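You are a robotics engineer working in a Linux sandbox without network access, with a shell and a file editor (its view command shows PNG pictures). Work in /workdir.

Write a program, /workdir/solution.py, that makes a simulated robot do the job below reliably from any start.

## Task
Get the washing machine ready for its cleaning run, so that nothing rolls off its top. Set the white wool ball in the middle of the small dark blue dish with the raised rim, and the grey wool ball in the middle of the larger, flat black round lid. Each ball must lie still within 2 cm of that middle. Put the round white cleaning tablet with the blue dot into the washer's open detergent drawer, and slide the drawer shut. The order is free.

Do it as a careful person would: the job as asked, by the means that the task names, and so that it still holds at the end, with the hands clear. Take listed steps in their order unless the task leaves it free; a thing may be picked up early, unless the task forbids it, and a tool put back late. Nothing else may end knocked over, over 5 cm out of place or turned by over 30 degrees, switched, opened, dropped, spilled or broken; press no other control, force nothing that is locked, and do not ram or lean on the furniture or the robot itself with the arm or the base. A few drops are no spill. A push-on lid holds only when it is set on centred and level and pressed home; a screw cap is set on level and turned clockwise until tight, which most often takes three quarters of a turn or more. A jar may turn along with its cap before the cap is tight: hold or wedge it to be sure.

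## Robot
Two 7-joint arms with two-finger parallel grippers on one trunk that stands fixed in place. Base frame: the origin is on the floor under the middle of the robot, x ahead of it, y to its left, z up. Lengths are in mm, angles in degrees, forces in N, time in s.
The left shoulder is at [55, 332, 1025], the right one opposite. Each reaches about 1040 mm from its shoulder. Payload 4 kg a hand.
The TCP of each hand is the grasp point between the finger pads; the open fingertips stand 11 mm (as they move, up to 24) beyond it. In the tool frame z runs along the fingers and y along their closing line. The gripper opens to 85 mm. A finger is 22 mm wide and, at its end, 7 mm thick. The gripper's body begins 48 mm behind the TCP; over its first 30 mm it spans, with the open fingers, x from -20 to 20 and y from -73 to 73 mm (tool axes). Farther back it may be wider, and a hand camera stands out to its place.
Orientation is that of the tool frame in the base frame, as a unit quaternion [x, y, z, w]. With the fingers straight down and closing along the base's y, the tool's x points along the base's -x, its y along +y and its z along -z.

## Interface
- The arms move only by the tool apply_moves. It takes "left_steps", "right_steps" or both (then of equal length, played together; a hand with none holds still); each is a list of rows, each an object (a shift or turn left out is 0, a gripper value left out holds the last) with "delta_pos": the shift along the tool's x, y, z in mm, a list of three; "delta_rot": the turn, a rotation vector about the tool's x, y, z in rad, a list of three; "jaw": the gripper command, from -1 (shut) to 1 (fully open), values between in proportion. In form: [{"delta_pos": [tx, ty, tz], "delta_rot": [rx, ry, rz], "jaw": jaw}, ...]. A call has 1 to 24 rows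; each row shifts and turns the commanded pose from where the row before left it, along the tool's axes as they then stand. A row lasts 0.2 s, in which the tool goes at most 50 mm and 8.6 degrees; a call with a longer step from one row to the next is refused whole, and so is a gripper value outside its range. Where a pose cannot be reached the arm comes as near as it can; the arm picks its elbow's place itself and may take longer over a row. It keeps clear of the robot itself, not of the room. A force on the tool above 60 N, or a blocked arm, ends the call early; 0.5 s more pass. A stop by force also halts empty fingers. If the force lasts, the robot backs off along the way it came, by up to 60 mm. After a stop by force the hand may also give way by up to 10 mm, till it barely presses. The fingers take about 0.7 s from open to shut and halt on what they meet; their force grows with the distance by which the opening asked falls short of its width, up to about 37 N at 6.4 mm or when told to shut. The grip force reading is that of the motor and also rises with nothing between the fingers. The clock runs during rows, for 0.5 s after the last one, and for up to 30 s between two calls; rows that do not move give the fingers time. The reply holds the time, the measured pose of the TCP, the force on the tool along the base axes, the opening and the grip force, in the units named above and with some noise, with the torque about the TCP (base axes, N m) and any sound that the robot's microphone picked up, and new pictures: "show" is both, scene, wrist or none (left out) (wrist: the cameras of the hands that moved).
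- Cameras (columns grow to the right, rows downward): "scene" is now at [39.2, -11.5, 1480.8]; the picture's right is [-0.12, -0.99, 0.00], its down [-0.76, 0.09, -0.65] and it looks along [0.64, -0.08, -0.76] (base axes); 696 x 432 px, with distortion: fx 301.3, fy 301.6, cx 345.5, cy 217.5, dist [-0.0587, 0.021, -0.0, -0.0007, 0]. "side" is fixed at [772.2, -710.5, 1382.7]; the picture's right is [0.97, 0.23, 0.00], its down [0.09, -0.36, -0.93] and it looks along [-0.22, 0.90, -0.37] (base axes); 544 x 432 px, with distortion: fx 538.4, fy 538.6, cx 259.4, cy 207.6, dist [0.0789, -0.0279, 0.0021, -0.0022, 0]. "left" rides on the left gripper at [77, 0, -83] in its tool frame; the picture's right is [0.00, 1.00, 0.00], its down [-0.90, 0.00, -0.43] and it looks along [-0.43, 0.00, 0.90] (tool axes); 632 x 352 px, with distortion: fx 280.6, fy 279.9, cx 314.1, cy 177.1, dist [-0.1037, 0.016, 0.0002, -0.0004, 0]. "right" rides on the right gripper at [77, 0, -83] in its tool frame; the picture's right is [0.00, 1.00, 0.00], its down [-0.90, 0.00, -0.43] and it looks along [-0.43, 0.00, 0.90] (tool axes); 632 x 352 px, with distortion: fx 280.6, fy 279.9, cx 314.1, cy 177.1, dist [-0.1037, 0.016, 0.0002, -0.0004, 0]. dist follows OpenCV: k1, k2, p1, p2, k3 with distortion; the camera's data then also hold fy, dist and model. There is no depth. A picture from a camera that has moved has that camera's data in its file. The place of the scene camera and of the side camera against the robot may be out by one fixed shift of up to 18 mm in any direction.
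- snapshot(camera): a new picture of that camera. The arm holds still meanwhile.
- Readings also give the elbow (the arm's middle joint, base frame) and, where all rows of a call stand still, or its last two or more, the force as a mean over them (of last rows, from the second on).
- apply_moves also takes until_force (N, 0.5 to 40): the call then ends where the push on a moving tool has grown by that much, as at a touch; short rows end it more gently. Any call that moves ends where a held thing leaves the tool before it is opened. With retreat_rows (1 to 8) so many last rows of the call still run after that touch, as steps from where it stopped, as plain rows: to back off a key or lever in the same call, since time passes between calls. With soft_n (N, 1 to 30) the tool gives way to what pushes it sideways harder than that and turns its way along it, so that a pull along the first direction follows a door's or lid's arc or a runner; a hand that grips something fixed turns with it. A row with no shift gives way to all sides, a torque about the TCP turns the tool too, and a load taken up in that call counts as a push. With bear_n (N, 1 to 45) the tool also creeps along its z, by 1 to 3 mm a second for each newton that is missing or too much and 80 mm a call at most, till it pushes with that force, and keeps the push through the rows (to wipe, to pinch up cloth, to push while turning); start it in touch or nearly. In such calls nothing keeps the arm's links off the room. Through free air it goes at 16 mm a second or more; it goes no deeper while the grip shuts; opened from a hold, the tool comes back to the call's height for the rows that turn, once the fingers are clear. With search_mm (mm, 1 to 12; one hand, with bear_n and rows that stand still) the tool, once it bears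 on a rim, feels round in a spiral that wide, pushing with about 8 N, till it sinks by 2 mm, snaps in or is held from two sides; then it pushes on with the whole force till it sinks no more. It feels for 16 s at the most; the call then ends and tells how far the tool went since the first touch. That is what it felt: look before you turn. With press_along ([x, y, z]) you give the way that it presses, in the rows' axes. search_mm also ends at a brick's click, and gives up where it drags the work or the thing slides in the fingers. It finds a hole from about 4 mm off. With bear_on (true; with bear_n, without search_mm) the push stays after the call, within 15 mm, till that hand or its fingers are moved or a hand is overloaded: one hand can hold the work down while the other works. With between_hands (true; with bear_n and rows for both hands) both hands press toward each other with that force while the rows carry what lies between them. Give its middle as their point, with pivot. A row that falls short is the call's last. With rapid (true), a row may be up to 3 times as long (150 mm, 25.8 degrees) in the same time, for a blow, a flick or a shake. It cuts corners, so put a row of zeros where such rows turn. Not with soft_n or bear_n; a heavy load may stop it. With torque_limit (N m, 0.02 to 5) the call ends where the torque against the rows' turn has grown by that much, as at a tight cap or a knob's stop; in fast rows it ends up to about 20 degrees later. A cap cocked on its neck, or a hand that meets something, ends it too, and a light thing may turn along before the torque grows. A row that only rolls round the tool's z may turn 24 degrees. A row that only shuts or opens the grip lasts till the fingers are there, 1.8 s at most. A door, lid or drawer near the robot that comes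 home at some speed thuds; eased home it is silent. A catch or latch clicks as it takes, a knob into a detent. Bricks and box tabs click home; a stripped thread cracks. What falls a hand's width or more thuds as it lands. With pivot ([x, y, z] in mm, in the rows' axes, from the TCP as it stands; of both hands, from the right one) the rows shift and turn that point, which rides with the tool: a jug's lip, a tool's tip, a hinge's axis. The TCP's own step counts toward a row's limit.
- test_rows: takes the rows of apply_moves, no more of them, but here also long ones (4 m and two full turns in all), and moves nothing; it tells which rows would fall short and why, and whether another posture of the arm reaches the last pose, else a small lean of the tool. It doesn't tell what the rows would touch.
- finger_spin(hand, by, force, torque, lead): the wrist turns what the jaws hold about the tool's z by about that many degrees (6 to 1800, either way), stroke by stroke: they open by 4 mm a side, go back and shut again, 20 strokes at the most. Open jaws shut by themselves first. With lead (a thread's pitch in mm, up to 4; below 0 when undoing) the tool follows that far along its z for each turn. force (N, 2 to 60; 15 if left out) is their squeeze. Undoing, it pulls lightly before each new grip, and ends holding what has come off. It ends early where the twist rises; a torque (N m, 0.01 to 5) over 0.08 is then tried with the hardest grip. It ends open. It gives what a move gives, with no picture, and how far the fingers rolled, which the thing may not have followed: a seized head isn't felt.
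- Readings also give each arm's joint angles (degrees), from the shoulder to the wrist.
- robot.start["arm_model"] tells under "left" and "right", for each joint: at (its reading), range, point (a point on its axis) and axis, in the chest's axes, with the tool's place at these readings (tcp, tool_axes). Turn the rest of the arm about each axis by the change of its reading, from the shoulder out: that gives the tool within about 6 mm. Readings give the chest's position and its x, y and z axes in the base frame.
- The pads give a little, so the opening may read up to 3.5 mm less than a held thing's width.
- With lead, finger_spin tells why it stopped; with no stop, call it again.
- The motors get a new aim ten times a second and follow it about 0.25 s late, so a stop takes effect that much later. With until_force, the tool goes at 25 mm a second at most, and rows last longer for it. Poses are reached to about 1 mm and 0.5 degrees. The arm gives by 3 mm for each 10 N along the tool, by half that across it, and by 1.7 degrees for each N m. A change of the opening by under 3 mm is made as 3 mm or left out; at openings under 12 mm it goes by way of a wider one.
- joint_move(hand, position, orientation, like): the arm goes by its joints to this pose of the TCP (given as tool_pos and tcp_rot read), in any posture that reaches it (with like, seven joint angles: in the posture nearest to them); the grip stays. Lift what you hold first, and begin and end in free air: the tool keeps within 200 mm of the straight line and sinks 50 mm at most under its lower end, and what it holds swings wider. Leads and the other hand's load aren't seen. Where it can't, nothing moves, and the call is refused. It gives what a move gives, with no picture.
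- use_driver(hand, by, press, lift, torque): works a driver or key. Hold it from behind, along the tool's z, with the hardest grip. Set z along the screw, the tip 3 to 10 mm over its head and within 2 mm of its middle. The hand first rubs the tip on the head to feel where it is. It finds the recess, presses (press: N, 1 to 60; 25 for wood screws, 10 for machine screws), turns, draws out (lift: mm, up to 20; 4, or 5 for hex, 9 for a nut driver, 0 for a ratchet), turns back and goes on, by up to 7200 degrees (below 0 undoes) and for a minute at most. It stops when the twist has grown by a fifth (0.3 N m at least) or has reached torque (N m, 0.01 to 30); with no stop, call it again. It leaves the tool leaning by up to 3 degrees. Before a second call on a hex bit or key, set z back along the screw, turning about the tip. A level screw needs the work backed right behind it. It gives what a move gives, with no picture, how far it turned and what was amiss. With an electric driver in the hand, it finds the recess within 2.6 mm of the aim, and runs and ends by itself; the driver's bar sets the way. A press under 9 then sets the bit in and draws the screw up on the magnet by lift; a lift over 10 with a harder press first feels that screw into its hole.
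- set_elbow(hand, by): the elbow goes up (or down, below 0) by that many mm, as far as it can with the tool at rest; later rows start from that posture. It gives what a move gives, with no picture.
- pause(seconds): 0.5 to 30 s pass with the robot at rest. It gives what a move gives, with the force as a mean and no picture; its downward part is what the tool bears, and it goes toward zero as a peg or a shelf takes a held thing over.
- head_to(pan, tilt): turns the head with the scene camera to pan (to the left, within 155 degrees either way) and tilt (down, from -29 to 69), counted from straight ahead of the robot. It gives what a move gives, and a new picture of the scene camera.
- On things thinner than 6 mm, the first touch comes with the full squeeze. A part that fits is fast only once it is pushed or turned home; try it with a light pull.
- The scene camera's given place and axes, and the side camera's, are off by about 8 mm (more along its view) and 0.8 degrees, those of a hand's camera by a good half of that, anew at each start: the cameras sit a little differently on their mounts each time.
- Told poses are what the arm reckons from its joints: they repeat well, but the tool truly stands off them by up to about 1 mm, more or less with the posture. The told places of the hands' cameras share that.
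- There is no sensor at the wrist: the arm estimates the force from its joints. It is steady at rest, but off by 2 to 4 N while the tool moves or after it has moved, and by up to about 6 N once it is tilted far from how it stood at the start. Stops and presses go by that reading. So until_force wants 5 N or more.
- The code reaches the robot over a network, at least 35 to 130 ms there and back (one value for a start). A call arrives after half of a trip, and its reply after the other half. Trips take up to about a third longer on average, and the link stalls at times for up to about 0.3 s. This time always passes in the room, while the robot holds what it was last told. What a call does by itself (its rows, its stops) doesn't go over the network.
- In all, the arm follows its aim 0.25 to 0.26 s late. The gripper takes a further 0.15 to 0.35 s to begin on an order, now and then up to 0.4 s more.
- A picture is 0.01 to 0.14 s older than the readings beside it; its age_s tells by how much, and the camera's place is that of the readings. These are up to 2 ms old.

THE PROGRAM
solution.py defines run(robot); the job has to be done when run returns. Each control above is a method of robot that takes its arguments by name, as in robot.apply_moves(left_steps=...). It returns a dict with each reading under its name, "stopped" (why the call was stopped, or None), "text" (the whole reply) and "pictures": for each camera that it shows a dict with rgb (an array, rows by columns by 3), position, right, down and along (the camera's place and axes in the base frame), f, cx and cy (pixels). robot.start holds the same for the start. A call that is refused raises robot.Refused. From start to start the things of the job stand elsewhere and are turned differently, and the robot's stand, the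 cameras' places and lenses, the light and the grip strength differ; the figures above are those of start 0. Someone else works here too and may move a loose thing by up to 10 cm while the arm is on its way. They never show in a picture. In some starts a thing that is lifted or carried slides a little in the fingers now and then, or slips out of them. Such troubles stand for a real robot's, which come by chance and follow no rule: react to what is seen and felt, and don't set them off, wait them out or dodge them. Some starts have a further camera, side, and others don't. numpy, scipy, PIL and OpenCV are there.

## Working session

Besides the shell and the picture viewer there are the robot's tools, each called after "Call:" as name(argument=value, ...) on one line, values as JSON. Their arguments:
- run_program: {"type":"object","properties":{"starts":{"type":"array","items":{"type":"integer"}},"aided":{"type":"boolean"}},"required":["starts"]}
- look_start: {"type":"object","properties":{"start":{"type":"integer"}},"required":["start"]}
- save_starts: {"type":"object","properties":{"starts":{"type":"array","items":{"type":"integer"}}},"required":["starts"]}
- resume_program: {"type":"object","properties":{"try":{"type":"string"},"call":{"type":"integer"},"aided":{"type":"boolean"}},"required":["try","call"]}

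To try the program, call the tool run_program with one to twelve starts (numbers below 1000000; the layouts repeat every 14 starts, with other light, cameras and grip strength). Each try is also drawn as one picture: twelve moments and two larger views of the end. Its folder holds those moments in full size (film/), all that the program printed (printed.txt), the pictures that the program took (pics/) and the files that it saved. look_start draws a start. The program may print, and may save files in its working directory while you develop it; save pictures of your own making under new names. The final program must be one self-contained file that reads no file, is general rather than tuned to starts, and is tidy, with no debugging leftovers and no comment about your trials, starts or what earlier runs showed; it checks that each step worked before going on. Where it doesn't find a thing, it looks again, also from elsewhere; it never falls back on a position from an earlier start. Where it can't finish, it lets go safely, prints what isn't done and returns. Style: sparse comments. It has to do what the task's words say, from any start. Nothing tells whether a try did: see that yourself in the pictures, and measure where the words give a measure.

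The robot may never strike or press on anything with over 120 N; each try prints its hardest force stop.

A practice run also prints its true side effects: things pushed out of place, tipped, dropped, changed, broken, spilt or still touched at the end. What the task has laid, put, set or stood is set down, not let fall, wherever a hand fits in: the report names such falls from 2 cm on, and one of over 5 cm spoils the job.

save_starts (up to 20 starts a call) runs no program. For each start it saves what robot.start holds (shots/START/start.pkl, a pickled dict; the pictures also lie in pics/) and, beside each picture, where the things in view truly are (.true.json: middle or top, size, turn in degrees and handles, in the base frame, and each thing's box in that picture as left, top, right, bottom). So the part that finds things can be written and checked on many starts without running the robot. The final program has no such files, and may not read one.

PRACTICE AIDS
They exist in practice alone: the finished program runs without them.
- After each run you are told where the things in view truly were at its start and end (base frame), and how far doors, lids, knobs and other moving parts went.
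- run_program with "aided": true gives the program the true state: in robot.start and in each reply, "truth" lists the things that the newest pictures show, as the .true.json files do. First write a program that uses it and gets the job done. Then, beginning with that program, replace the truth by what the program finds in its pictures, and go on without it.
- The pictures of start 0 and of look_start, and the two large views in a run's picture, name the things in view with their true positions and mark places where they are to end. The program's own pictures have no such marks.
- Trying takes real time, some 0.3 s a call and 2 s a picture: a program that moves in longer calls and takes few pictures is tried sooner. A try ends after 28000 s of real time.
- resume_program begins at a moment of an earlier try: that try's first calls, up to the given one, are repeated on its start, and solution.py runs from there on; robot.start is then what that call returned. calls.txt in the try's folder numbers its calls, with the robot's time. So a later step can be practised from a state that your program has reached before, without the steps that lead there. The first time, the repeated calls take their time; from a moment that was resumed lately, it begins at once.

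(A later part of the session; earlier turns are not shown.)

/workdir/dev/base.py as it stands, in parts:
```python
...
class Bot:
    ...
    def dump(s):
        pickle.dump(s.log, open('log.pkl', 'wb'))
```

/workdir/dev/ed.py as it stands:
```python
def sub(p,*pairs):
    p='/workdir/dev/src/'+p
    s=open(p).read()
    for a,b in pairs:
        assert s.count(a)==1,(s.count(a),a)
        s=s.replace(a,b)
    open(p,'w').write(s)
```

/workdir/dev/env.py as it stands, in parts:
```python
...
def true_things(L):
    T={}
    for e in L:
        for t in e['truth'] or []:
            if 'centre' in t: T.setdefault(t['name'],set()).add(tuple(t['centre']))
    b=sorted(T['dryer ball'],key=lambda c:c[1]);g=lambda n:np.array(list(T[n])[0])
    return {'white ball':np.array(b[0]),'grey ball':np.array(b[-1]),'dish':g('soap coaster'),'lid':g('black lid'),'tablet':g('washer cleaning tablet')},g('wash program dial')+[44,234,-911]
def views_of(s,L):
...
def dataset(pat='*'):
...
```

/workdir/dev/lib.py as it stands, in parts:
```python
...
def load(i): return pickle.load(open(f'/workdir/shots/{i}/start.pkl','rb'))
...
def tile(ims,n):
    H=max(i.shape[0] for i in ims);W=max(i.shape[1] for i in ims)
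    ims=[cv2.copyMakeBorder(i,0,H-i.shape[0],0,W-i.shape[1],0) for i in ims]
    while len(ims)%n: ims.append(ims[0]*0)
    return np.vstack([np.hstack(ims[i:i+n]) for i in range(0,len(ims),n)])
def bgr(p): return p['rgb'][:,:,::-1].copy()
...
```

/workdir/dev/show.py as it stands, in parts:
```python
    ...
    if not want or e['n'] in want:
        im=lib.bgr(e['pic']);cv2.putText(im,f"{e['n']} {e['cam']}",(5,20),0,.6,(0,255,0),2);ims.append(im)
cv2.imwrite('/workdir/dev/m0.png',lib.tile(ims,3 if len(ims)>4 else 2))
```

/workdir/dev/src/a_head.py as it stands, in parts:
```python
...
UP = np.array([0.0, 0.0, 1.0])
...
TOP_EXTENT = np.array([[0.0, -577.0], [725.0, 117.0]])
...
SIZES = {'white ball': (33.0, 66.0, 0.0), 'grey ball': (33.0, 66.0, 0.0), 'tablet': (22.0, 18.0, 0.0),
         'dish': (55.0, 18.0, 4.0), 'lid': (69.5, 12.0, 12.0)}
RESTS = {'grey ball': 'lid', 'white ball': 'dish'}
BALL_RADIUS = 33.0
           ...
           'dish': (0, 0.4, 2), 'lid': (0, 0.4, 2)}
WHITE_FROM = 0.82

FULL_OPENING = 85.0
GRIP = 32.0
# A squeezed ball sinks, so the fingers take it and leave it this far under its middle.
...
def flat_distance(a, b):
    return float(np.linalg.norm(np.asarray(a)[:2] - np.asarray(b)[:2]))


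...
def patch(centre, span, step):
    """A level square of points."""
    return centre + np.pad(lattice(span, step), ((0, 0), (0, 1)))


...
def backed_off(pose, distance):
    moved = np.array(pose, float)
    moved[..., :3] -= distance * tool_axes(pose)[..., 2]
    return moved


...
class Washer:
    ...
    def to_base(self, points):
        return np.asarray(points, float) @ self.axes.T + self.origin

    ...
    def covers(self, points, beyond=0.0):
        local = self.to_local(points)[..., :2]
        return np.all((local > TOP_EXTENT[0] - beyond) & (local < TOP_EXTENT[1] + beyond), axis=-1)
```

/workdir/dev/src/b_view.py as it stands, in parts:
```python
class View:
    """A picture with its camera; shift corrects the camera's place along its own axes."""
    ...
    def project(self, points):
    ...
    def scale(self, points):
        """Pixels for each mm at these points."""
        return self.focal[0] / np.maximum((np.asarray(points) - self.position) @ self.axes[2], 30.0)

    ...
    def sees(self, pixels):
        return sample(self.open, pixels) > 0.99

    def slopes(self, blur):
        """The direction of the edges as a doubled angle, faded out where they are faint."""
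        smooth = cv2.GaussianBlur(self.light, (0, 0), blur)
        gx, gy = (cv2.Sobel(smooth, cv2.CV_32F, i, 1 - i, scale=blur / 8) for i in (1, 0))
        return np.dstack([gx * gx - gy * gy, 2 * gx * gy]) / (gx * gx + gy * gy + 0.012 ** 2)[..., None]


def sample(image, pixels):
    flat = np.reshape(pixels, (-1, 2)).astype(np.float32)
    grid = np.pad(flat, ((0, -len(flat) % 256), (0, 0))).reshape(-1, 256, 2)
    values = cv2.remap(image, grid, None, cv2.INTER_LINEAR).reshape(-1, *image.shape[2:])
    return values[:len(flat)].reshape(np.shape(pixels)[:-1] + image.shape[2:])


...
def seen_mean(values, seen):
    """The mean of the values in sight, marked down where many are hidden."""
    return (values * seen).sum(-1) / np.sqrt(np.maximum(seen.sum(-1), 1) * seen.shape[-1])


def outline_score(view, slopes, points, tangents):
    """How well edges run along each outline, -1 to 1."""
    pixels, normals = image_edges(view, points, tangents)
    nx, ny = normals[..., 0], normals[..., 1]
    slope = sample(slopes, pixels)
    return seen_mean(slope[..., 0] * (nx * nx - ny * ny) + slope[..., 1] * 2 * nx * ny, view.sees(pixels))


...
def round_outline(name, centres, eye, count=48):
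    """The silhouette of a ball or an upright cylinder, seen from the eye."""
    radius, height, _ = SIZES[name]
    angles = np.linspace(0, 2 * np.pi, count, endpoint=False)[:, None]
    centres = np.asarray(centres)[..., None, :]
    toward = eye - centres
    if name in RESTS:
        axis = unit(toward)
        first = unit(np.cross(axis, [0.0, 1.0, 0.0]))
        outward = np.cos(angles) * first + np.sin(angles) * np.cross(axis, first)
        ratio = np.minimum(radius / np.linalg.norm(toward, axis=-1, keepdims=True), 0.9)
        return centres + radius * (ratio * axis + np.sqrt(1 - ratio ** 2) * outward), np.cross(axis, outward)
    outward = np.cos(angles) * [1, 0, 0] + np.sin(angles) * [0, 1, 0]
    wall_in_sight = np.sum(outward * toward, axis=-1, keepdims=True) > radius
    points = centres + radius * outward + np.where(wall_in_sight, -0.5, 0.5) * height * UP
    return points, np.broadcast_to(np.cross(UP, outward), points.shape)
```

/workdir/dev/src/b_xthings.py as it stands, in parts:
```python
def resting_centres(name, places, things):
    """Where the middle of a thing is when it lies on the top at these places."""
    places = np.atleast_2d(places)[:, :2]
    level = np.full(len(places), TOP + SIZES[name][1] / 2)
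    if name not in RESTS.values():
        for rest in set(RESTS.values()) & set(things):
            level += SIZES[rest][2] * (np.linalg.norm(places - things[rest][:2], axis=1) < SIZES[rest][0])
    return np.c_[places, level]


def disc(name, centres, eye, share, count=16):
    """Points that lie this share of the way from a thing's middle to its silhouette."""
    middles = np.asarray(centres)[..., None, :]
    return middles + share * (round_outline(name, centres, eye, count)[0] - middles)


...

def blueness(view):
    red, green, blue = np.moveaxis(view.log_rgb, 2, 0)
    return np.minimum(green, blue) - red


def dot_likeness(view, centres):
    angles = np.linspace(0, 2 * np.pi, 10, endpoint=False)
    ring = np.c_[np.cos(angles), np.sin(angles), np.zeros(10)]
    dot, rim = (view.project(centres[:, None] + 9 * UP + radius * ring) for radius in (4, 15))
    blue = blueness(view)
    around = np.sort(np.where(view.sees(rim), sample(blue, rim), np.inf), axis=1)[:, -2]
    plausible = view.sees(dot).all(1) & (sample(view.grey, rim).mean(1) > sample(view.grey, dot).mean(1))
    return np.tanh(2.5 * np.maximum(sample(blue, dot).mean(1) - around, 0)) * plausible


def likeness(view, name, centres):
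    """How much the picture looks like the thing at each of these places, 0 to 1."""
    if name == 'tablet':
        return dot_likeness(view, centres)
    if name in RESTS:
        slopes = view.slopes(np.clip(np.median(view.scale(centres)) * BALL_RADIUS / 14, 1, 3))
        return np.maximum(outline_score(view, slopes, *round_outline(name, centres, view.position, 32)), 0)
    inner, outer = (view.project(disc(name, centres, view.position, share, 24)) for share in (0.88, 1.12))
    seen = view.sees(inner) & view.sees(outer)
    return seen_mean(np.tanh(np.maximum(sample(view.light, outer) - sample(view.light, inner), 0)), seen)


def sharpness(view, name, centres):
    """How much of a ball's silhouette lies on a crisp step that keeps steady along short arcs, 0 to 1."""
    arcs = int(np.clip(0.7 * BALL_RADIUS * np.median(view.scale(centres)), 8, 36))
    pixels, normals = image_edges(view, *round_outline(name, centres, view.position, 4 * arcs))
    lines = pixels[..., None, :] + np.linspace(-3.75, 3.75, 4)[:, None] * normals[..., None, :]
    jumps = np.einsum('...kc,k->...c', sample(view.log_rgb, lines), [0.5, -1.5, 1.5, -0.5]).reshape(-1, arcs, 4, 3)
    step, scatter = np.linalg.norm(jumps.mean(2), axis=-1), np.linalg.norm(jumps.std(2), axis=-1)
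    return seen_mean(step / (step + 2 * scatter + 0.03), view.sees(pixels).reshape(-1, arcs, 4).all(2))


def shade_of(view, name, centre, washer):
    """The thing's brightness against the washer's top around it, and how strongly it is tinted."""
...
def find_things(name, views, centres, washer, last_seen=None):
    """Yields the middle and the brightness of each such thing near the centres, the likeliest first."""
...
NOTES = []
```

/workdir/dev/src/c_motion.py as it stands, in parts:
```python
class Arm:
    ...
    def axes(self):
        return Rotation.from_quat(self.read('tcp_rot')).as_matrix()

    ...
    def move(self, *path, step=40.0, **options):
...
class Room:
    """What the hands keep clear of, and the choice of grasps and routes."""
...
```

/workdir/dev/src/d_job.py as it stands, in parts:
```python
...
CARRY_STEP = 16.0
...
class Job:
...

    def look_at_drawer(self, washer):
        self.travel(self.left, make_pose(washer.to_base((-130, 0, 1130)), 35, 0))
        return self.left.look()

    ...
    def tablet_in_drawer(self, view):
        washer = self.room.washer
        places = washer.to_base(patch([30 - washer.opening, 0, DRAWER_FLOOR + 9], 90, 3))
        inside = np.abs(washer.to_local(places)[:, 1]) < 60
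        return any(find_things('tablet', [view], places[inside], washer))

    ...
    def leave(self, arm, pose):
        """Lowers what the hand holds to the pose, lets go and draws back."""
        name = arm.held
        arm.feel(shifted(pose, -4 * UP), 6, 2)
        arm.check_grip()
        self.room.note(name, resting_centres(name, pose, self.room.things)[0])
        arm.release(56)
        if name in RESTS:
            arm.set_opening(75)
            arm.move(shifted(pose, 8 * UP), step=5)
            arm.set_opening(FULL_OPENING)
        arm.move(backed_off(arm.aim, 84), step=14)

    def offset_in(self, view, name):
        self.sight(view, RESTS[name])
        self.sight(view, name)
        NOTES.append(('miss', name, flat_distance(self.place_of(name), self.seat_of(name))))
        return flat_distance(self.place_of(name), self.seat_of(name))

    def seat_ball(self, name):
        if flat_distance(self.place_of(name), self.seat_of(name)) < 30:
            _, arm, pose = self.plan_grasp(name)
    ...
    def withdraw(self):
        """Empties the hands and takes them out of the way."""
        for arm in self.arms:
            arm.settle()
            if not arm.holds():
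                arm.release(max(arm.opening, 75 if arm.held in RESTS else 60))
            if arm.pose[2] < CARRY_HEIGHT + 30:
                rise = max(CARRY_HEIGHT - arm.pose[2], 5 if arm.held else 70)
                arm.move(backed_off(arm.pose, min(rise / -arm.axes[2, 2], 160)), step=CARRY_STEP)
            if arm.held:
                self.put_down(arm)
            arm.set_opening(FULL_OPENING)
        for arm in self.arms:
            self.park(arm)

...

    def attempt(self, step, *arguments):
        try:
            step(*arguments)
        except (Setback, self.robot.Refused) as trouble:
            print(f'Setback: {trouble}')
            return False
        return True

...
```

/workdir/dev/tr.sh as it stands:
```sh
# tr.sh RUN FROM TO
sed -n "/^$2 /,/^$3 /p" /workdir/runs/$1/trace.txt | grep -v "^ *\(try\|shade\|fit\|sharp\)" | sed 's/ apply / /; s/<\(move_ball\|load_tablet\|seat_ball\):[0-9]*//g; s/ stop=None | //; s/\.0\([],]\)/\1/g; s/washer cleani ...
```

View /workdir/runs/015_start12/film.png

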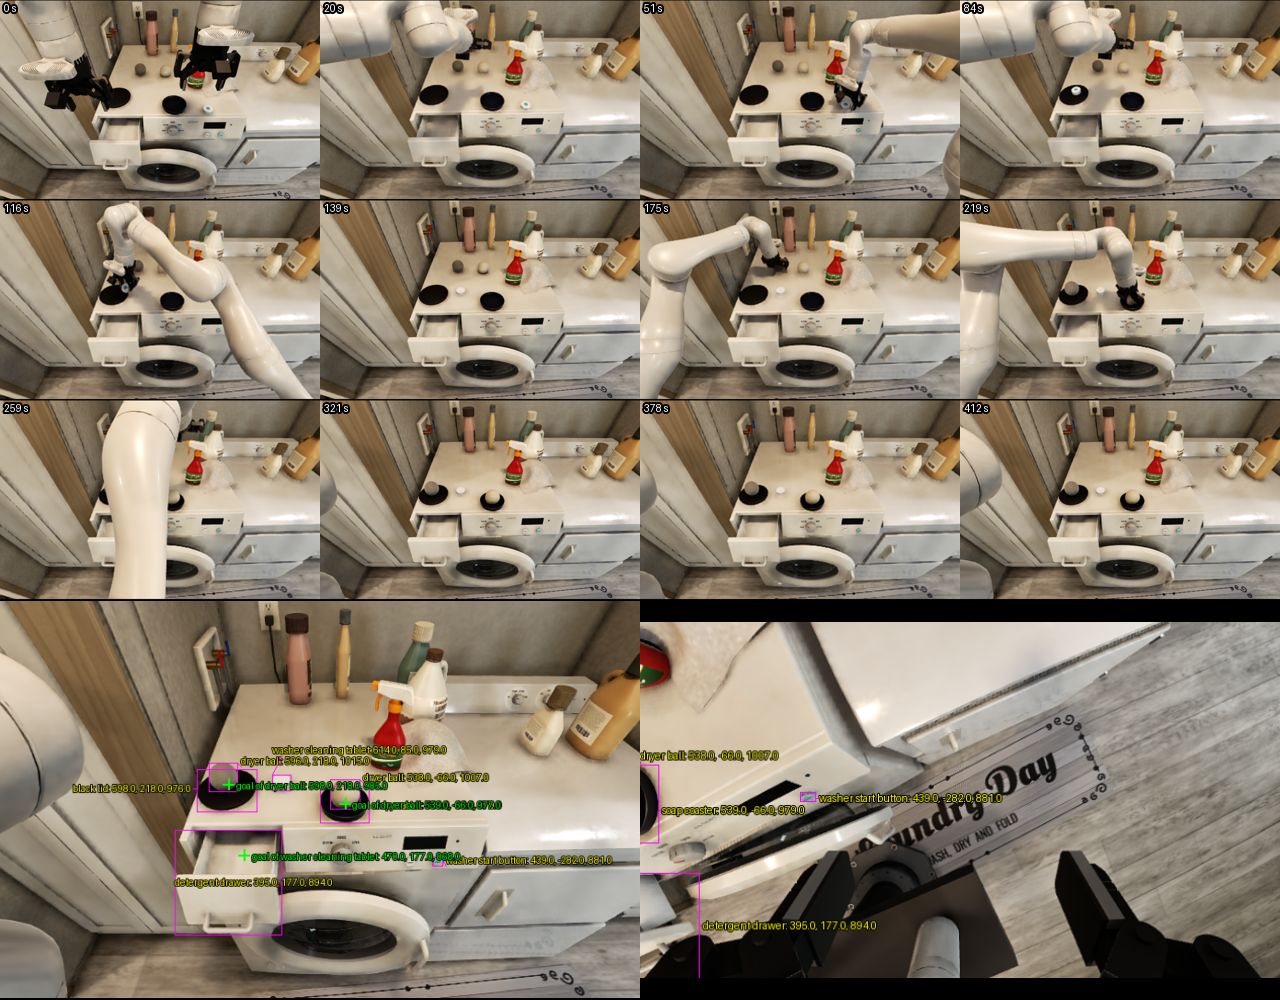

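```bash
cd /workdir/dev; cat > t29.py <<'P'
from env import *
L=pickle.load(open('/workdir/runs/015_start12/log.pkl','rb'))
ims=[]
for e in L:
    if e['n']>70 and len(ims)<24:
        v=View(e['pic']);u=v.project([614,85,979]);s=v.scale(np.array([614,85,979.]))
        if 10<u[0]<v.grey.shape[1]-10 and 10<u[1]<v.grey.shape[0]-10:
            r=max(60*s,25);M=np.array([[100/r,0,100-u[0]*100/r],[0,100/r,100-u[1]*100/r]])
            im=cv2.warpAffine(lib.bgr(e['pic']),M,(200,200));cv2.putText(im,f"{e['n']} {e['cam']}",(3,14),0,.5,(0,255,0),1);ims.append(im)
cv2.imwrite('m0.png',tile(ims,6))
P
python t29.py; sed -n '/^64 /,/^80 /p' ../runs/015_start12/trace.txt | sed 's/apply //; s/_playing:12..<//; s/ stop=None | //; s/washer cleaning //' | cut -c1-170; cat mkset.py t26.py; ls set
```

```text
64 settle:632<grip:636 t=110.2 r p=[596.6, 196.2, 1009.2] F=[1.0, 1.9, 3.0] w=44.2 g=36.7
65 take_tablet:970<_take:1220 t=111.6 r p=[596.1, 196.1, 1045.8] F=[1.4, 1.4, 2.2] w=44.2 g=36.8
    TRUE tablet [605.0, 202.0, 1028.0]
66 _take:1224<load_tablet:979 t=116.3 r p=[595.4, 148.0, 1032.6] F=[-0.8, -0.8, 2.8] w=44.2 g=36.6
    TRUE tablet [600.0, 150.0, 1012.0]
67 set_opening:629<_take:1224 t=117.5 r p=[595.8, 148.0, 1031.9] F=[0.4, 0.2, 4.5] w=70.4 g=0.0
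    TRUE black lid [598.0, 218.0, 976.0]
    TRUE tablet [614.0, 85.0, 980.0]
68 settle:632<_take:1224 t=118.4 r p=[595.8, 148.0, 1031.9] F=[0.4, 0.2, 4.6] w=70.4 g=0.1
69 set_opening:629<_take:1224 t=119.6 r p=[595.8, 148.0, 1031.9] F=[0.1, 0.2, 4.4] w=32.3 g=0.1
70 snaps _take:1224<load_tablet:979
71 settle:632<withdraw:1146 t=120.6 l p=[321.0, 499.4, 1230.6] F=[0.7, 2.7, 0.1] w=85.1 g=0.0
72 set_opening:629<release:649 t=121.3 l p=[321.0, 499.4, 1230.6] F=[0.8, 2.6, 0.1] w=85.1 g=0.1
73 set_opening:629<withdraw:1154 t=122.1 l p=[321.0, 499.4, 1230.6] F=[0.8, 2.4, -0.1] w=85.1 g=0.0
74 settle:632<withdraw:1146 t=123.1 r p=[595.7, 148.0, 1031.9] F=[0.2, 0.2, 4.3] w=32.3 g=0.0
75 set_opening:629<release:649 t=124.4 r p=[595.7, 148.0, 1031.9] F=[0.4, 0.4, 4.6] w=60.5 g=0.0
76 withdraw:1151 t=126.0 r p=[587.0, 141.0, 1080.9] F=[1.4, -0.2, 2.1] w=60.5 g=0.0right hand out of reach, approached as far as the arm can: row 4 (row 4: joint 4 at its
77 withdraw:1151 t=126.7 r p=[585.6, 138.9, 1087.3] F=[-0.7, -1.4, 3.7] w=60.5 g=0.0right hand out of reach, approached as far as the arm can: row 1 (row 1: joint 4 at it
78 settle:632<withdraw:1146 t=127.7 l p=[321.0, 499.4, 1230.7] F=[0.8, 2.6, 0.1] w=85.1 g=0.1
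79 set_opening:629<release:649 t=128.4 l p=[320.9, 499.4, 1230.7] F=[0.6, 2.7, 0.0] w=85.1 g=0.0
80 set_opening:629<withdraw:1154 t=129.2 l p=[321.0, 499.4, 1230.7] F=[0.8, 2.7, 0.1] w=85.1 g=0.0
from env import *
import sys,os
NAMES={'soap coaster':'dish','black lid':'lid','washer cleaning tablet':'tablet'}
def build(run):
    L=pickle.load(open(f'/workdir/runs/{run}/log.pkl','rb'));s=int(run.split('start')[1]);off=lib.woff(s%14)
    w=Washer(485+off[0],227+off[1],0,125);sh={}
    if run.startswith('003'):
        D=pickle.load(open('/workdir/dev/prep.pkl','rb'))[s];sh=D
    else:
        for h in('left','right'):
            E=[e for e in L if e['cam']==h and e['reading'][h+'_width']>84][:4 if h=='left' else 1]
            sh[h]=measure_camera_shift([e['pic'] for e in E],*tool(E[-1])) if E else None
        sh['scene']=measure_scene_shift(View(L[0]['pic']),w)
    b=sorted([t for t in lib.truth(s%14) if t['name']=='dryer ball'],key=lambda t:t['centre'][1])
    out=[];last={'white ball':np.array(b[0]['centre']),'grey ball':np.array(b[1]['centre'])};seen=set()
    for t in lib.truth(s%14):
        if t['name'] in NAMES: last[NAMES[t['name']]]=np.array(t['centre'])
    for e in L:
        vis={}
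        for t in e['truth'] or []:
            if 'centre' not in t: continue
            c=np.array(t['centre'])
            if t['name'] in NAMES: vis[NAMES[t['name']]]=c
            elif t['name']=='dryer ball': vis[('b',len(vis))]=c
        bs=[vis.pop(k) for k in list(vis) if isinstance(k,tuple)]
        if len(bs)==2:
            d=lambda a,b:min(np.linalg.norm(a-last['white ball']),np.linalg.norm(b-last['grey ball']))
            if d(bs[1],bs[0])<d(*bs): bs=bs[::-1]
            vis['white ball'],vis['grey ball']=bs
        elif bs:
            d={n:np.linalg.norm(bs[0]-last[n]) for n in RESTS};n=min(d,key=d.get)
            if d[n]>20:
                n='grey ball' if np.linalg.norm(last['grey ball'][:2]-last['lid'][:2])>25 else 'white ball'
            vis[n]=bs[0]
        last.update(vis)
        held=None;T=None
        if e['cam']!='scene':
            wd=e['reading'][e['cam']+'_width'];T=(*tool(e),wd)
            if 35<wd<50: held=min(last,key=lambda n:np.linalg.norm(last[n]-T[0]))
        key=(e['cam'],tuple(np.round(np.array(e['pic']['position'])/6)),tuple(np.round(np.concatenate([last[k] for k in sorted(last)])/6)))
        if key in seen: continue
        seen.add(key)
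        out.append(dict(run=run,n=e.get('n',e['tag']),tag=e['tag'],cam=e['cam'],pic=e['pic'],shift=sh.get(e['cam']),tool=T,held=held,vis=vis,all=dict(last),washer=w.origin))
    return out
os.makedirs('set',exist_ok=True)
for f in sorted(glob.glob('/workdir/runs/*/log.pkl')):
    run=f.split('/')[-2]
    if (run[:3]=='003' or run[:3]>='008') and not os.path.exists(f'set/{run}.pkl') and run!='008_start7':
        try: pickle.dump(build(run),open(f'set/{run}.pkl','wb'))
        except Exception as e: print(run,repr(e))
from env import *
import sys
rng=np.random.default_rng(0);stat={}
job=Job(types.SimpleNamespace(start=lib.load(0)))
for d,v,w in dataset(sys.argv[1] if len(sys.argv)>1 else '00[89]*'):
    if d['cam']=='scene' or not any(k in str(d['tag']) for k in('take_','set_ball','seat_ball','hover')): continue
    for n,c in d['vis'].items():
        if n==d['held'] or c[2]<960: continue
        inview=v.sees(v.project(disc(n,c,v.position,1.0))).mean()
        if inview<.4 or (d['cam']!='scene' and v.scale(c)<.9): continue
        for mode in('same','moved','gone'):
            job.room=Room(w);job.room.things={k:x.copy() for k,x in d['all'].items() if k!=d['held'] and x[2]>960}
            a=rng.uniform(0,6.28);r={'same':6,'moved':rng.uniform(25,100),'gone':200}[mode]
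            p=c+[r*np.cos(a),r*np.sin(a),0]
            if not w.covers(p,-30) or (mode=='gone' and not v.sees(v.project(p))): continue
            job.room.things[n]=p;NOTES.clear()
            try: job.sight(v,n);err=flat_distance(job.room.things[n],c);res='ok' if err<(8 if d['cam']!='scene' else 14) else 'wrong'
            except Setback: res='none';err=0
            stat.setdefault((n,d['cam']=='scene',mode),[]).append((res,err))
            if res=='wrong' or(res=='none' and mode!='gone'): print(d['run'],d['n'],d['cam'],n,mode,res,round(err),'inview %.2f'%inview,[(x[0],np.round(x[-1],2).tolist()) for x in NOTES][:5])
for k,r in sorted(stat.items()):
    e=[x[1] for x in r if x[0]=='ok'] or [0];print(k,{q:sum(x[0]==q for x in r) for q in('ok','none','wrong')},np.percentile(e,[50,100]).round(1))
003_start14.pkl
003_start15.pkl
003_start16.pkl
003_start17.pkl
003_start18.pkl
003_start19.pkl
003_start20.pkl
003_start21.pkl
003_start22.pkl
003_start23.pkl
003_start24.pkl
003_start25.pkl
008_start0.pkl
009_start1.pkl
009_start11.pkl
009_start2.pkl
009_start3.pkl
009_start4.pkl
009_start7.pkl
```

View /workdir/dev/m0.png

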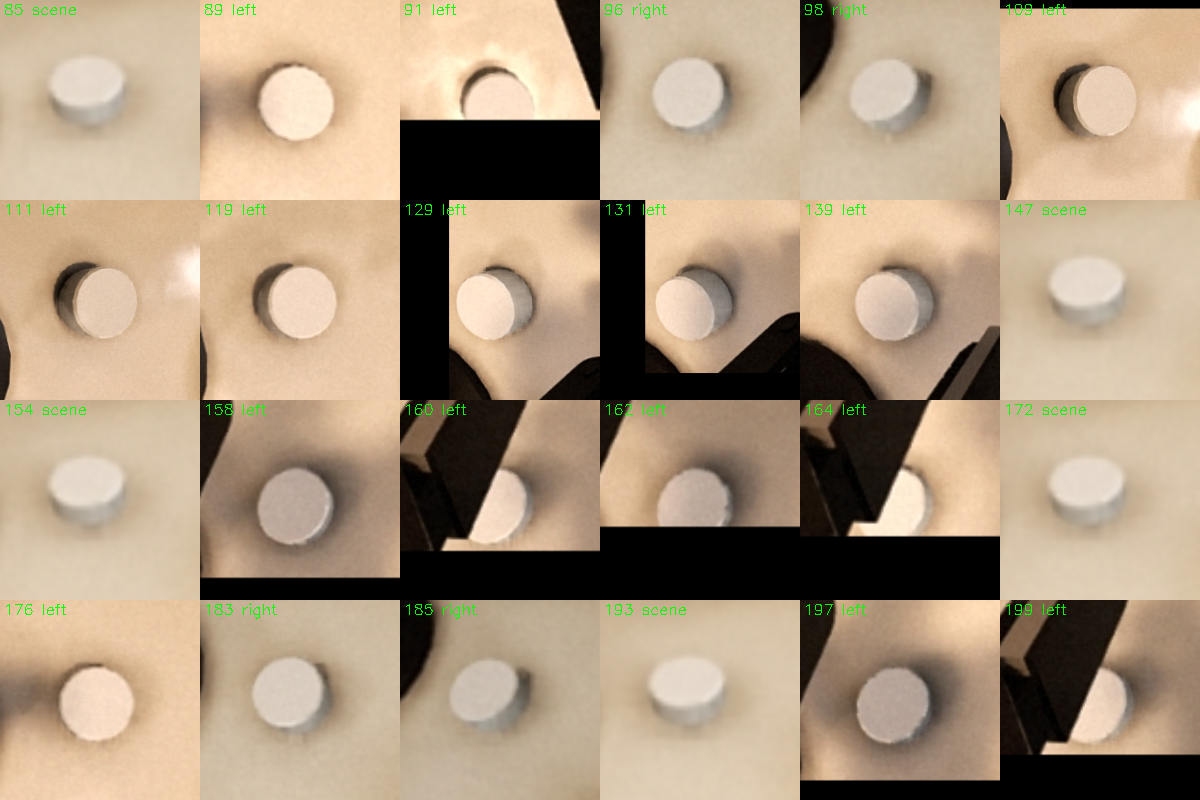

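```bash
cd /workdir/dev; ls -la ../runs/015*/log.pkl; python mkset.py; ls set | wc -l; python - <<'P'
from ed import sub
sub('b_view.py',('''    """The silhouette of a ball or an upright cylinder, seen from the eye."""''','''    """The silhouette of a ball, the dish or the lid, seen from the eye; of the tablet, the rim of its top."""'''),
("    wall_in_sight = np.sum(outward * toward, axis=-1, keepdims=True) > radius\n","    wall_in_sight = (np.sum(outward * toward, axis=-1, keepdims=True) > radius) & (name != 'tablet')\n"))
sub('b_xthings.py',("0.7 * BALL_RADIUS * np.median","0.7 * SIZES[name][0] * np.median"),("of a ball's silhouette","of a thing's outline"))
P
cat > t30.py <<'P'
from env import *
import sys
rows=[]
for d,v,w in dataset(sys.argv[1] if len(sys.argv)>1 else '*'):
    if d['held']=='tablet': continue
    c=d['all']['tablet'];things={k:x for k,x in d['all'].items() if k in('dish','lid')}
    def scores(P):
        sl=v.slopes(np.clip(np.median(v.scale(P))*22/14,1,3))
        return np.maximum(outline_score(v,sl,*round_outline('tablet',P,v.position,24)),0),dot_likeness(v,P)
    def best(p):
        near=patch(p,9,np.clip(1/v.scale(p),0.7,2));s=sharpness(v,'tablet',near);q=near[s.argmax()]
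        o,dd=scores(patch(q,2,2));return q,s.max(),o.max(),dd.max()
    if 'tablet' in d['vis'] and (c[2]>960 or c[0]<w.origin[0]-20) and c[2]>800 and v.sees(v.project(disc('tablet',c,v.position,1.))).mean()>.8:
        q,s,o,dd=best(c);rows.append(('T',d['run'],d['n'],d['cam'],v.scale(c),s,o,dd,flat_distance(q,c),*shade_of(v,'tablet',q,w),c[2],*q[:2]))
    P=patch(w.to_base((*TOP_EXTENT.mean(0),0)),370,5);P=resting_centres('tablet',P[w.covers(P)],things);P=P[np.linalg.norm((P-c)[:,:2],axis=1)>35]
    P=P[v.sees(v.project(P))]
    if len(P)<10: continue
    o,dd=scores(P)
    for sc in (o,dd):
        for k in range(2):
            i=sc.argmax()
            if sc[i]<.45: break
            q,s,o2,d2=best(P[i]);rows.append(('F',d['run'],d['n'],d['cam'],v.scale(q),s,o2,d2,0,*shade_of(v,'tablet',q,w),q[2],*(q[:2]-w.origin[:2])));sc[np.linalg.norm(P-P[i],axis=1)<20]=0
pickle.dump(rows,open('tabstats.pkl','wb'))
P
time python t30.py
```

```text
-rw-r--r-- 1 agent agent 54550902 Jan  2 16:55 ../runs/015_start12/log.pkl
-rw-r--r-- 1 agent agent 29390461 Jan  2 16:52 ../runs/015_start2/log.pkl
-rw-r--r-- 1 agent agent 64662464 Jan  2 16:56 ../runs/015_start3/log.pkl
-rw-r--r-- 1 agent agent 20859691 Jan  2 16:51 ../runs/015_start6/log.pkl
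37
real	1m20.060s
user	1m16.601s
sys	0m5.648s
```

```bash
cd /workdir/dev; cat > t31.py <<'P'
import pickle,numpy as np,cv2
R=pickle.load(open('tabstats.pkl','rb'))
im=np.full((800,1500,3),255,np.uint8)
for j,(ix,name) in enumerate(((6,'outline'),(7,'dot'),(4,'scale'))):
  for row,sel in enumerate((lambda r:r[3]=='scene',lambda r:r[3]!='scene')):
    x0,y0=500*j+20,400*row+380
    for t in np.arange(0,1.01,.1):
        cv2.line(im,(x0+int(460*t),y0),(x0+int(460*t),y0-360),(220,220,220));cv2.line(im,(x0,y0-int(360*t)),(x0+460,y0-int(360*t)),(220,220,220))
    cv2.putText(im,name+(' scene' if row==0 else ' wrist'),(x0,y0-345),0,.5,(0,0,0))
    for kind in 'FT':
      for r in R:
        if r[0]==kind and sel(r) and (kind=='T' or (.2<r[9]<3 and r[10]<2)):
            col=(0,0,255) if kind=='F' else (255,0,0) if r[11]<960 else (0,160,0)
            cv2.circle(im,(x0+int(460*min(r[ix]/(3 if ix==4 else 1),1)),y0-int(360*r[5])),2,col,-1)
cv2.imwrite('m0.png',im)
T=[r for r in R if r[0]=='T']
print(len(T),len(R)-len(T))
for cam in('scene','w'):
    X=np.array([r[4:11] for r in T if (r[3]=='scene')==(cam=='scene')],float);print(cam,'scale sharp outline dot err shade tint');print(np.nanpercentile(X,[0,2,10,50,90,100],axis=0).round(2))
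P
python t31.py
```

```text
204 1398
scene scale sharp outline dot err shade tint
[[ 0.36  0.53  0.2   0.    1.41  1.02  1.04]
 [ 0.38  0.57  0.22  0.    1.41  1.05  1.07]
 [ 0.41  0.6   0.58  0.58  1.41  1.07  1.1 ]
 [ 0.45  0.66  0.78  0.8   5.1   1.11  1.11]
 [ 0.51  0.7   0.87  0.86  8.6   1.13  1.13]
 [ 0.53  0.82  0.98  0.9  10.3   1.19  1.16]]
w scale sharp outline dot err shade tint
[[ 0.58  0.21  0.05  0.    0.11  0.62  1.01]
 [ 0.71  0.47  0.37  0.    0.22  0.79  1.03]
 [ 0.85  0.61  0.77  0.49  0.61  0.87  1.05]
 [ 1.24  0.7   0.91  0.94  1.39  1.13  1.13]
 [ 1.78  0.78  0.97  0.96  3.46  1.27  1.23]
 [ 2.05  0.86  1.    0.97 12.24  1.34  1.32]]
```

View /workdir/dev/m0.png

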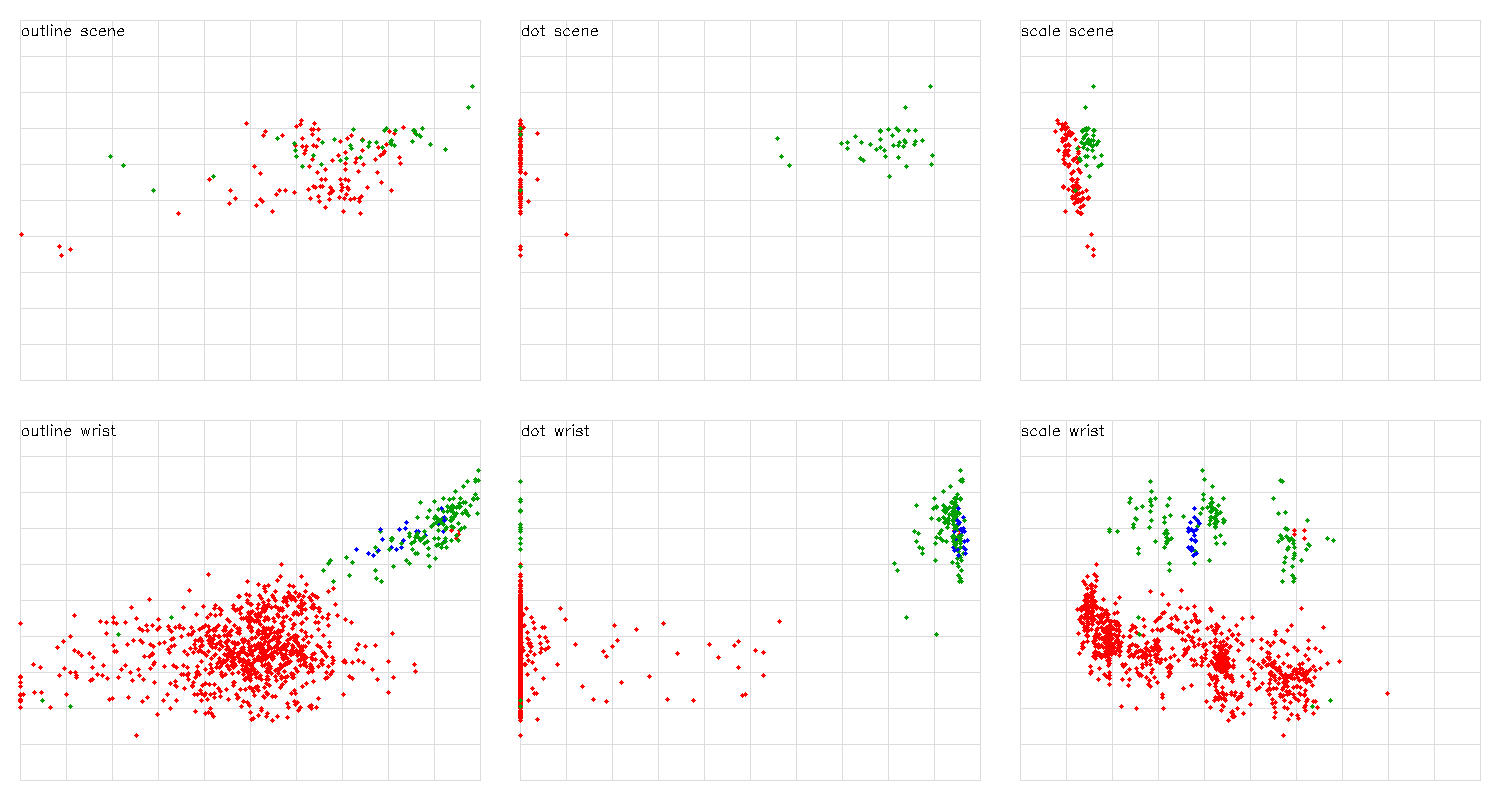

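```bash
cd /workdir/dev; python - <<'P'
import pickle,numpy as np
R=pickle.load(open('tabstats.pkl','rb'))
for r in R:
    e=r[5]+.25*r[7]
    if (r[0]=='T' and (e<.66 or r[8]>6 and r[3]!='scene')) or (r[0]=='F' and e>.56 and (r[4]>.55 or r[7]>.4)): print(r[:4],np.round(r[4:],2).tolist())
P
```

```text
('T', '003_start20', 'scene', 'scene') [0.36, 0.53, 0.29, 0.0, 3.16, 1.02, 1.04, 979.0, 608.0, -290.0]
('F', '009_start7', 52, 'right') [1.09, 0.47, 0.58, 0.54, 0.0, 0.28, 3.34, 979.0, 194.5, -335.33]
('T', '010_start11', 7, 'left') [0.78, 0.41, 0.21, 0.9, 5.44, 1.09, 1.09, 979.0, 532.13, -347.18]
('T', '010_start7', 22, 'right') [2.02, 0.22, 0.05, 0.0, 0.14, 1.08, 1.04, 979.0, 513.1, -52.9]
('F', '010_start7', 22, 'right') [1.86, 0.67, 0.95, 0.95, 0.0, 1.18, 1.01, 979.0, 59.2, -234.0]
('F', '010_start7', 22, 'right') [1.86, 0.7, 0.94, 0.95, 0.0, 1.18, 1.02, 979.0, 59.8, -233.6]
('T', '011_start10', 22, 'right') [1.91, 0.21, 0.11, 0.0, 12.24, 1.01, 1.05, 979.0, 563.7, -172.0]
('F', '011_start10', 22, 'right') [1.79, 0.7, 0.95, 0.96, 0.0, 1.07, 1.14, 979.0, 35.4, -322.8]
('F', '011_start10', 22, 'right') [1.79, 0.68, 0.95, 0.96, 0.0, 1.06, 1.14, 979.0, 35.5, -322.8]
('F', '012_start9', 45, 'left') [0.58, 0.57, 0.51, 0.0, 0.0, 0.64, 7.65, 979.0, 305.54, -507.12]
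('F', '015_start12', 53, 'left') [0.52, 0.44, 0.18, 0.56, 0.0, 0.64, 1.12, 979.0, 501.15, 109.38]
('T', '015_start12', 111, 'left') [1.74, 0.64, 0.8, 0.0, 0.81, 1.14, 1.16, 979.0, 614.1, 85.8]
('T', '015_start12', 129, 'left') [1.78, 0.6, 0.81, 0.0, 1.84, 1.2, 1.18, 979.0, 612.7, 83.7]
('T', '015_start12', 139, 'left') [1.28, 0.66, 0.92, 0.0, 2.03, 1.14, 1.22, 979.0, 612.02, 84.58]
```

```bash
cd /workdir/dev; python - <<'P'
from ed import sub
sub('b_xthings.py',
('''    """How much the picture looks like the thing at each of these places, 0 to 1."""
    if name == 'tablet':
        return dot_likeness(view, centres)
    if name in RESTS:
        slopes = view.slopes(np.clip(np.median(view.scale(centres)) * BALL_RADIUS / 14, 1, 3))
        return np.maximum(outline_score(view, slopes, *round_outline(name, centres, view.position, 32)), 0)
    inner, outer = (view.project(disc(name, centres, view.position, share, 24)) for share in (0.88, 1.12))
    seen = view.sees(inner) & view.sees(outer)
    return seen_mean(np.tanh(np.maximum(sample(view.light, outer) - sample(view.light, inner), 0)), seen)
''','''    """How much the picture looks like the thing at each of these places."""
    if name in RESTS.values():
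        inner, outer = (view.project(disc(name, centres, view.position, share, 24)) for share in (0.88, 1.12))
        seen = view.sees(inner) & view.sees(outer)
        return seen_mean(np.tanh(np.maximum(sample(view.light, outer) - sample(view.light, inner), 0)), seen)
    scale = view.scale(centres)
    slopes = view.slopes(np.clip(np.median(scale) * SIZES[name][0] / 14, 1, 3))
    edges = np.maximum(outline_score(view, slopes, *round_outline(name, centres, view.position, 32)), 0)
    return edges * (scale > PLAIN_TABLET_SCALE) + 2 * dot_likeness(view, centres) if name == 'tablet' else edges
'''),
('''    if name in RESTS:
        near = patch(centre, 13, np.clip(1 / scale, 0.7, 2))
        scores = sharpness(view, name, near)
        NOTES.append(('sharp', name, near[scores.argmax()], scores.max()))
        return near[scores.argmax()] if scores.max() > (0.4 if expected else 0.46) else None
    near = patch(centre, 14, 2.0)
    centre = near[likeness(view, name, near).argmax()]
    if name == 'tablet':
        if dot_likeness(view, centre[None])[0] < 0.4:
            return None
        points = patch(centre, 13, 1.0)
        blue = sample(blueness(view), view.project(points + 9 * UP))
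        return points[blue > (np.median(blue) + blue.max()) / 2].mean(0)
''','''    if name not in RESTS.values():
        near = patch(centre, 13, np.clip(1 / scale, 0.7, 2))
        scores, needed = sharpness(view, name, near), 0.4 if expected else 0.46
        if name == 'tablet':
            scores = np.maximum(scores * (scale > PLAIN_TABLET_SCALE), (scores + dot_likeness(view, near)) / 2)
            needed += 0.1
        NOTES.append(('sharp', name, near[scores.argmax()], scores.max()))
        return near[scores.argmax()] if scores.max() > needed else None
    near = patch(centre, 14, 2.0)
    centre = near[likeness(view, name, near).argmax()]
'''),
('''def blueness(view):
    red, green, blue = np.moveaxis(view.log_rgb, 2, 0)
    return np.minimum(green, blue) - red


''',''),
('''    blue = blueness(view)
''','''    blue = view.log_rgb[..., 1:].min(2) - view.log_rgb[..., 0]
'''))
sub('a_head.py',("WHITE_FROM = 0.82\n","WHITE_FROM = 0.82\n# Pixels for each mm that it takes to know the tablet when it lies on its dot.\nPLAIN_TABLET_SCALE = 0.6\n"))
sub('d_job.py',
("""                arm.move(backed_off(arm.pose, min(rise / -arm.axes[2, 2], 160)), step=CARRY_STEP)
""","""                self.attempt(arm.move, backed_off(arm.pose, min(rise / -arm.axes[2, 2], 160)), step=CARRY_STEP)
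"""),
("""    def attempt(self, step, *arguments):
        try:
            step(*arguments)
""","""    def attempt(self, action, *arguments, **options):
        try:
            action(*arguments, **options)
"""))
P
cat > t32.py <<'P'
from env import *
import itertools
# whole-top search for the tablet on each batch of search pictures; and the drawer check
job=Job(types.SimpleNamespace(start=lib.load(0)))
for f in sorted(glob.glob('set/*.pkl')):
    run=f[4:-4];D=list(dataset(run));out=[]
    key=lambda x:run[:3]=='003' or any(k in str(x[0]['tag']) for k in('survey','search'))
    for k,g in itertools.groupby(D,key):
        g=list(g)
        if not k: continue
        w=g[0][2];job.room=Room(w);job.room.things={n:g[-1][0]['all'][n] for n in('dish','lid')};c=g[-1][0]['all']['tablet']
        P=patch(w.to_base((*TOP_EXTENT.mean(0),0)),370,5);P=resting_centres('tablet',P[w.covers(P)],job.room.things)
        NOTES.clear();r=list(islice(find_things('tablet',[x[1] for x in g],P,w),1))
        out.append(('on' if c[2]>960 else 'off',len(g),round(flat_distance(r[0][0],c)) if r else None,sum(n[0]=='try' for n in NOTES)))
    dr=''
    for d,v,w in D:
        if d['cam']!='scene' and ('look_at_drawer' in str(d['tag']) and 'shut' not in str(d['tag']) or str(d['tag'][0]).startswith('load_tablet')):
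            c=d['all']['tablet'];job.room=Room(w)
            if 860<c[2]<900 and c[0]>w.origin[0]: continue
            dr+=('Y' if 860<c[2]<900 else 'n')+('+' if job.tablet_in_drawer(v) else '-')+' '
    print(run,out,dr,flush=True)
P
(python t26.py '0[01][089125]*' > /tmp/t26.txt 2>&1 &) ; time python t32.py; sleep 60; cut -c1-220 /tmp/t26.txt
```

```text
003_start14 [('on', 7, 0, 1)] 
003_start15 [('on', 7, 1, 1)] 
003_start16 [('on', 7, 2, 1)] 
003_start17 [('on', 7, 0, 1)] 
003_start18 [('on', 7, 1, 1)] 
003_start19 [('on', 7, 0, 1)] 
003_start20 [('on', 7, 2, 1)] 
003_start21 [('on', 7, 3, 1)] 
003_start22 [('on', 7, 2, 1)] 
003_start23 [('on', 7, 2, 1)] 
003_start24 [('on', 7, 2, 1)] 
003_start25 [('on', 7, 2, 1)] 
008_start0 [('on', 6, 5, 1)] n- 
009_start1 [('on', 6, 5, 1)] n- Y+ 
009_start11 [('on', 6, 3, 1), ('off', 6, None, 8), ('off', 2, None, 3)] n- Y+ 
009_start2 [('on', 6, 4, 1), ('off', 6, None, 8)] n- Y+ 
009_start3 [('on', 6, 1, 1), ('off', 6, None, 8), ('off', 1, None, 7)] n- Y+ 
009_start4 [('on', 6, 5, 1)] n- Y+ 
009_start7 [('on', 6, 2, 1), ('on', 6, 2, 1), ('off', 10, None, 4)] n- n- Y+ 
010_start11 [('on', 6, 1, 1)] n- Y+ 
010_start5 [('on', 6, 5, 1)] n- Y+ 
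010_start6 [('on', 6, 6, 1)] n- Y+ 
010_start7 [('on', 6, 2, 1)] n- Y+ 
010_start9 [('on', 6, 6, 1)] n- Y+ 
011_start10 [('on', 6, 4, 1)] n- Y+ 
011_start12 [('on', 6, 5, 1)] n- Y+ 
011_start13 [('on', 6, 2, 1)] n- Y+ 
011_start16 [('on', 6, 5, 1)] n- Y+ 
011_start17 [('on', 6, 1, 1)] n- Y+ 
011_start8 [('on', 6, 6, 1), ('on', 6, 2, 1), ('on', 7, 1, 1)] n- n- n- Y+ 
012_start0 [('on', 6, 5, 1), ('on', 6, 1, 1), ('off', 6, None, 8), ('off', 5, None, 8)] n- n- Y+ 
012_start12 [('on', 6, 5, 1)] n- 
012_start9 [('on', 6, 6, 1), ('on', 6, 0, 1), ('off', 6, None, 8)] n- n- Y+ 
015_start12 [('on', 6, 9, 1), ('on', 6, 3, 1), ('on', 7, 2, 2), ('on', 16, 2, 8)] n- n- n- n- n- n- 
015_start2 [('on', 6, 4, 1), ('on', 6, 1, 1), ('off', 6, None, 8)] n- n- Y+ 
015_start3 [('on', 6, 2, 1), ('off', 13, None, 8), ('off', 6, None, 8), ('off', 19, None, 8)] n- n- n- n- 
015_start6 [('on', 6, 6, 1), ('on', 6, 1, 1)] n- n- Y+ 
008_start0 56 left white ball moved none 0 inview 0.50 [('try', 0.59), ('sharp', 0.26), ('try', 0.58), ('sharp', 0.45)]
008_start0 58 left white ball same none 0 inview 0.44 [('try', 0.72), ('sharp', 0.38), ('try', 0.46), ('sharp', 0.24)]
008_start0 58 left white ball moved none 0 inview 0.44 [('try', 0.55), ('sharp', 0.38), ('try', 0.47), ('sharp', 0.25)]
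009_start1 52 left white ball same none 0 inview 0.62 [('try', 0.81), ('sharp', 0.39)]
009_start1 52 left white ball moved none 0 inview 0.62 [('try', 0.6), ('sharp', 0.37), ('try', 0.53), ('sharp', 0.27)]
009_start2 52 left white ball moved none 0 inview 0.62 [('try', 0.48), ('sharp', 0.34), ('try', 0.46), ('sharp', 0.28)]
009_start2 85 left white ball moved none 0 inview 0.50 [('try', 0.54), ('sharp', 0.3)]
009_start4 55 left white ball same none 0 inview 0.44 [('try', 0.6), ('sharp', 0.36), ('try', 0.52), ('sharp', 0.31)]
009_start4 55 left white ball moved none 0 inview 0.44 [('try', 0.52), ('sharp', 0.31), ('try', 0.45), ('sharp', 0.31)]
010_start6 75 left white ball moved none 0 inview 1.00 [('try', 0.63), ('sharp', 0.46)]
010_start7 99 right dish same none 0 inview 1.00 [('try', 1.35), ('fit', 0.5)]
010_start7 99 right dish moved none 0 inview 1.00 [('try', 0.97), ('fit', 0.5)]
010_start9 53 left white ball moved none 0 inview 0.81 []
010_start9 55 left white ball same none 0 inview 0.75 [('try', 0.53), ('sharp', 0.4)]
010_start9 55 left white ball moved none 0 inview 0.75 [('try', 0.51), ('sharp', 0.42)]
011_start10 22 right tablet same wrong 33 inview 1.00 [('try', 2.83), ('sharp', 0.81), ('shade', 1.149999976158142)]
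011_start10 24 right white ball same none 0 inview 0.44 [('try', 0.72), ('sharp', 0.38)]
011_start10 24 right white ball moved none 0 inview 0.44 [('try', 0.55), ('sharp', 0.37)]
011_start12 53 left white ball moved none 0 inview 1.00 [('try', 0.59), ('sharp', 0.38), ('try', 0.5), ('sharp', 0.26)]
011_start13 51 left white ball moved none 0 inview 0.69 [('try', 0.63), ('sharp', 0.35)]
012_start0 91 left white ball same none 0 inview 0.44 [('try', 0.68), ('sharp', 0.39), ('try', 0.46), ('sharp', 0.24)]
012_start0 91 left white ball moved none 0 inview 0.44 [('try', 0.55), ('sharp', 0.4)]
012_start0 142 left white ball moved none 0 inview 0.62 [('try', 0.45), ('sharp', 0.34)]
012_start0 170 left white ball moved none 0 inview 0.88 [('try', 0.74), ('sharp', 0.45), ('try', 0.56), ('sharp', 0.46)]
012_start0 194 right white ball moved wrong 83 inview 1.00 [('try', 0.92), ('sharp', 0.49), ('shade', 1.1200000047683716)]
012_start0 199 right white ball same wrong 83 inview 1.00 [('try', 0.92), ('sharp', 0.5), ('shade', 1.100000023841858)]
012_start0 199 right white ball moved wrong 83 inview 1.00 [('try', 0.91), ('sharp', 0.51), ('shade', 1.100000023841858)]
012_start0 199 right grey ball moved wrong 227 inview 0.50 [('try', 0.81), ('sharp', 0.5), ('shade', 1.090000033378601)]
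012_start9 87 left white ball moved none 0 inview 0.81 [('try', 0.45), ('sharp', 0.34)]
012_start9 89 left white ball same none 0 inview 0.69 [('try', 0.52), ('sharp', 0.38)]
012_start9 89 left white ball moved none 0 inview 0.69 [('try', 0.53), ('sharp', 0.38)]
015_start12 57 right white ball moved none 0 inview 0.44 [('try', 0.57), ('sharp', 0.37), ('try', 0.48), ('sharp', 0.23), ('try', 0.45)]
015_start12 131 left tablet same none 0 inview 0.44 [('try', 0.82), ('sharp', 0.42), ('try', 0.47), ('sharp', 0.29)]
015_start12 131 left tablet moved none 0 inview 0.44 [('try', 0.58), ('sharp', 0.42)]
('dish', False, 'gone') {'ok': 0, 'none': 31, 'wrong': 0} [0. 0.]
('dish', False, 'moved') {'ok': 103, 'none': 1, 'wrong': 0} [1.5 7.5]
('dish', False, 'same') {'ok': 134, 'none': 1, 'wrong': 0} [1.5 7.5]
('grey ball', False, 'gone') {'ok': 0, 'none': 18, 'wrong': 0} [0. 0.]
('grey ball', False, 'moved') {'ok': 77, 'none': 0, 'wrong': 1} [1.1 6.4]
('grey ball', False, 'same') {'ok': 92, 'none': 0, 'wrong': 0} [1.  6.1]
('lid', False, 'gone') {'ok': 0, 'none': 15, 'wrong': 0} [0. 0.]
('lid', False, 'moved') {'ok': 78, 'none': 0, 'wrong': 0} [1.6 5.9]
('lid', False, 'same') {'ok': 101, 'none': 0, 'wrong': 0} [1.5 5.9]
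('tablet', False, 'gone') {'ok': 2, 'none': 12, 'wrong': 0} [1.3 1.4]
('tablet', False, 'moved') {'ok': 57, 'none': 1, 'wrong': 0} [1.2 4.1]
('tablet', False, 'same') {'ok': 72, 'none': 1, 'wrong': 1} [1.2 3.6]
('white ball', False, 'gone') {'ok': 0, 'none': 29, 'wrong': 0} [0. 0.]
('white ball', False, 'moved') {'ok': 83, 'none': 18, 'wrong': 2} [1.  5.4]
('white ball', False, 'same') {'ok': 103, 'none': 7, 'wrong': 1} [1.1 5.9]
real	1m32.046s
user	1m27.319s
sys	0m3.640s
```

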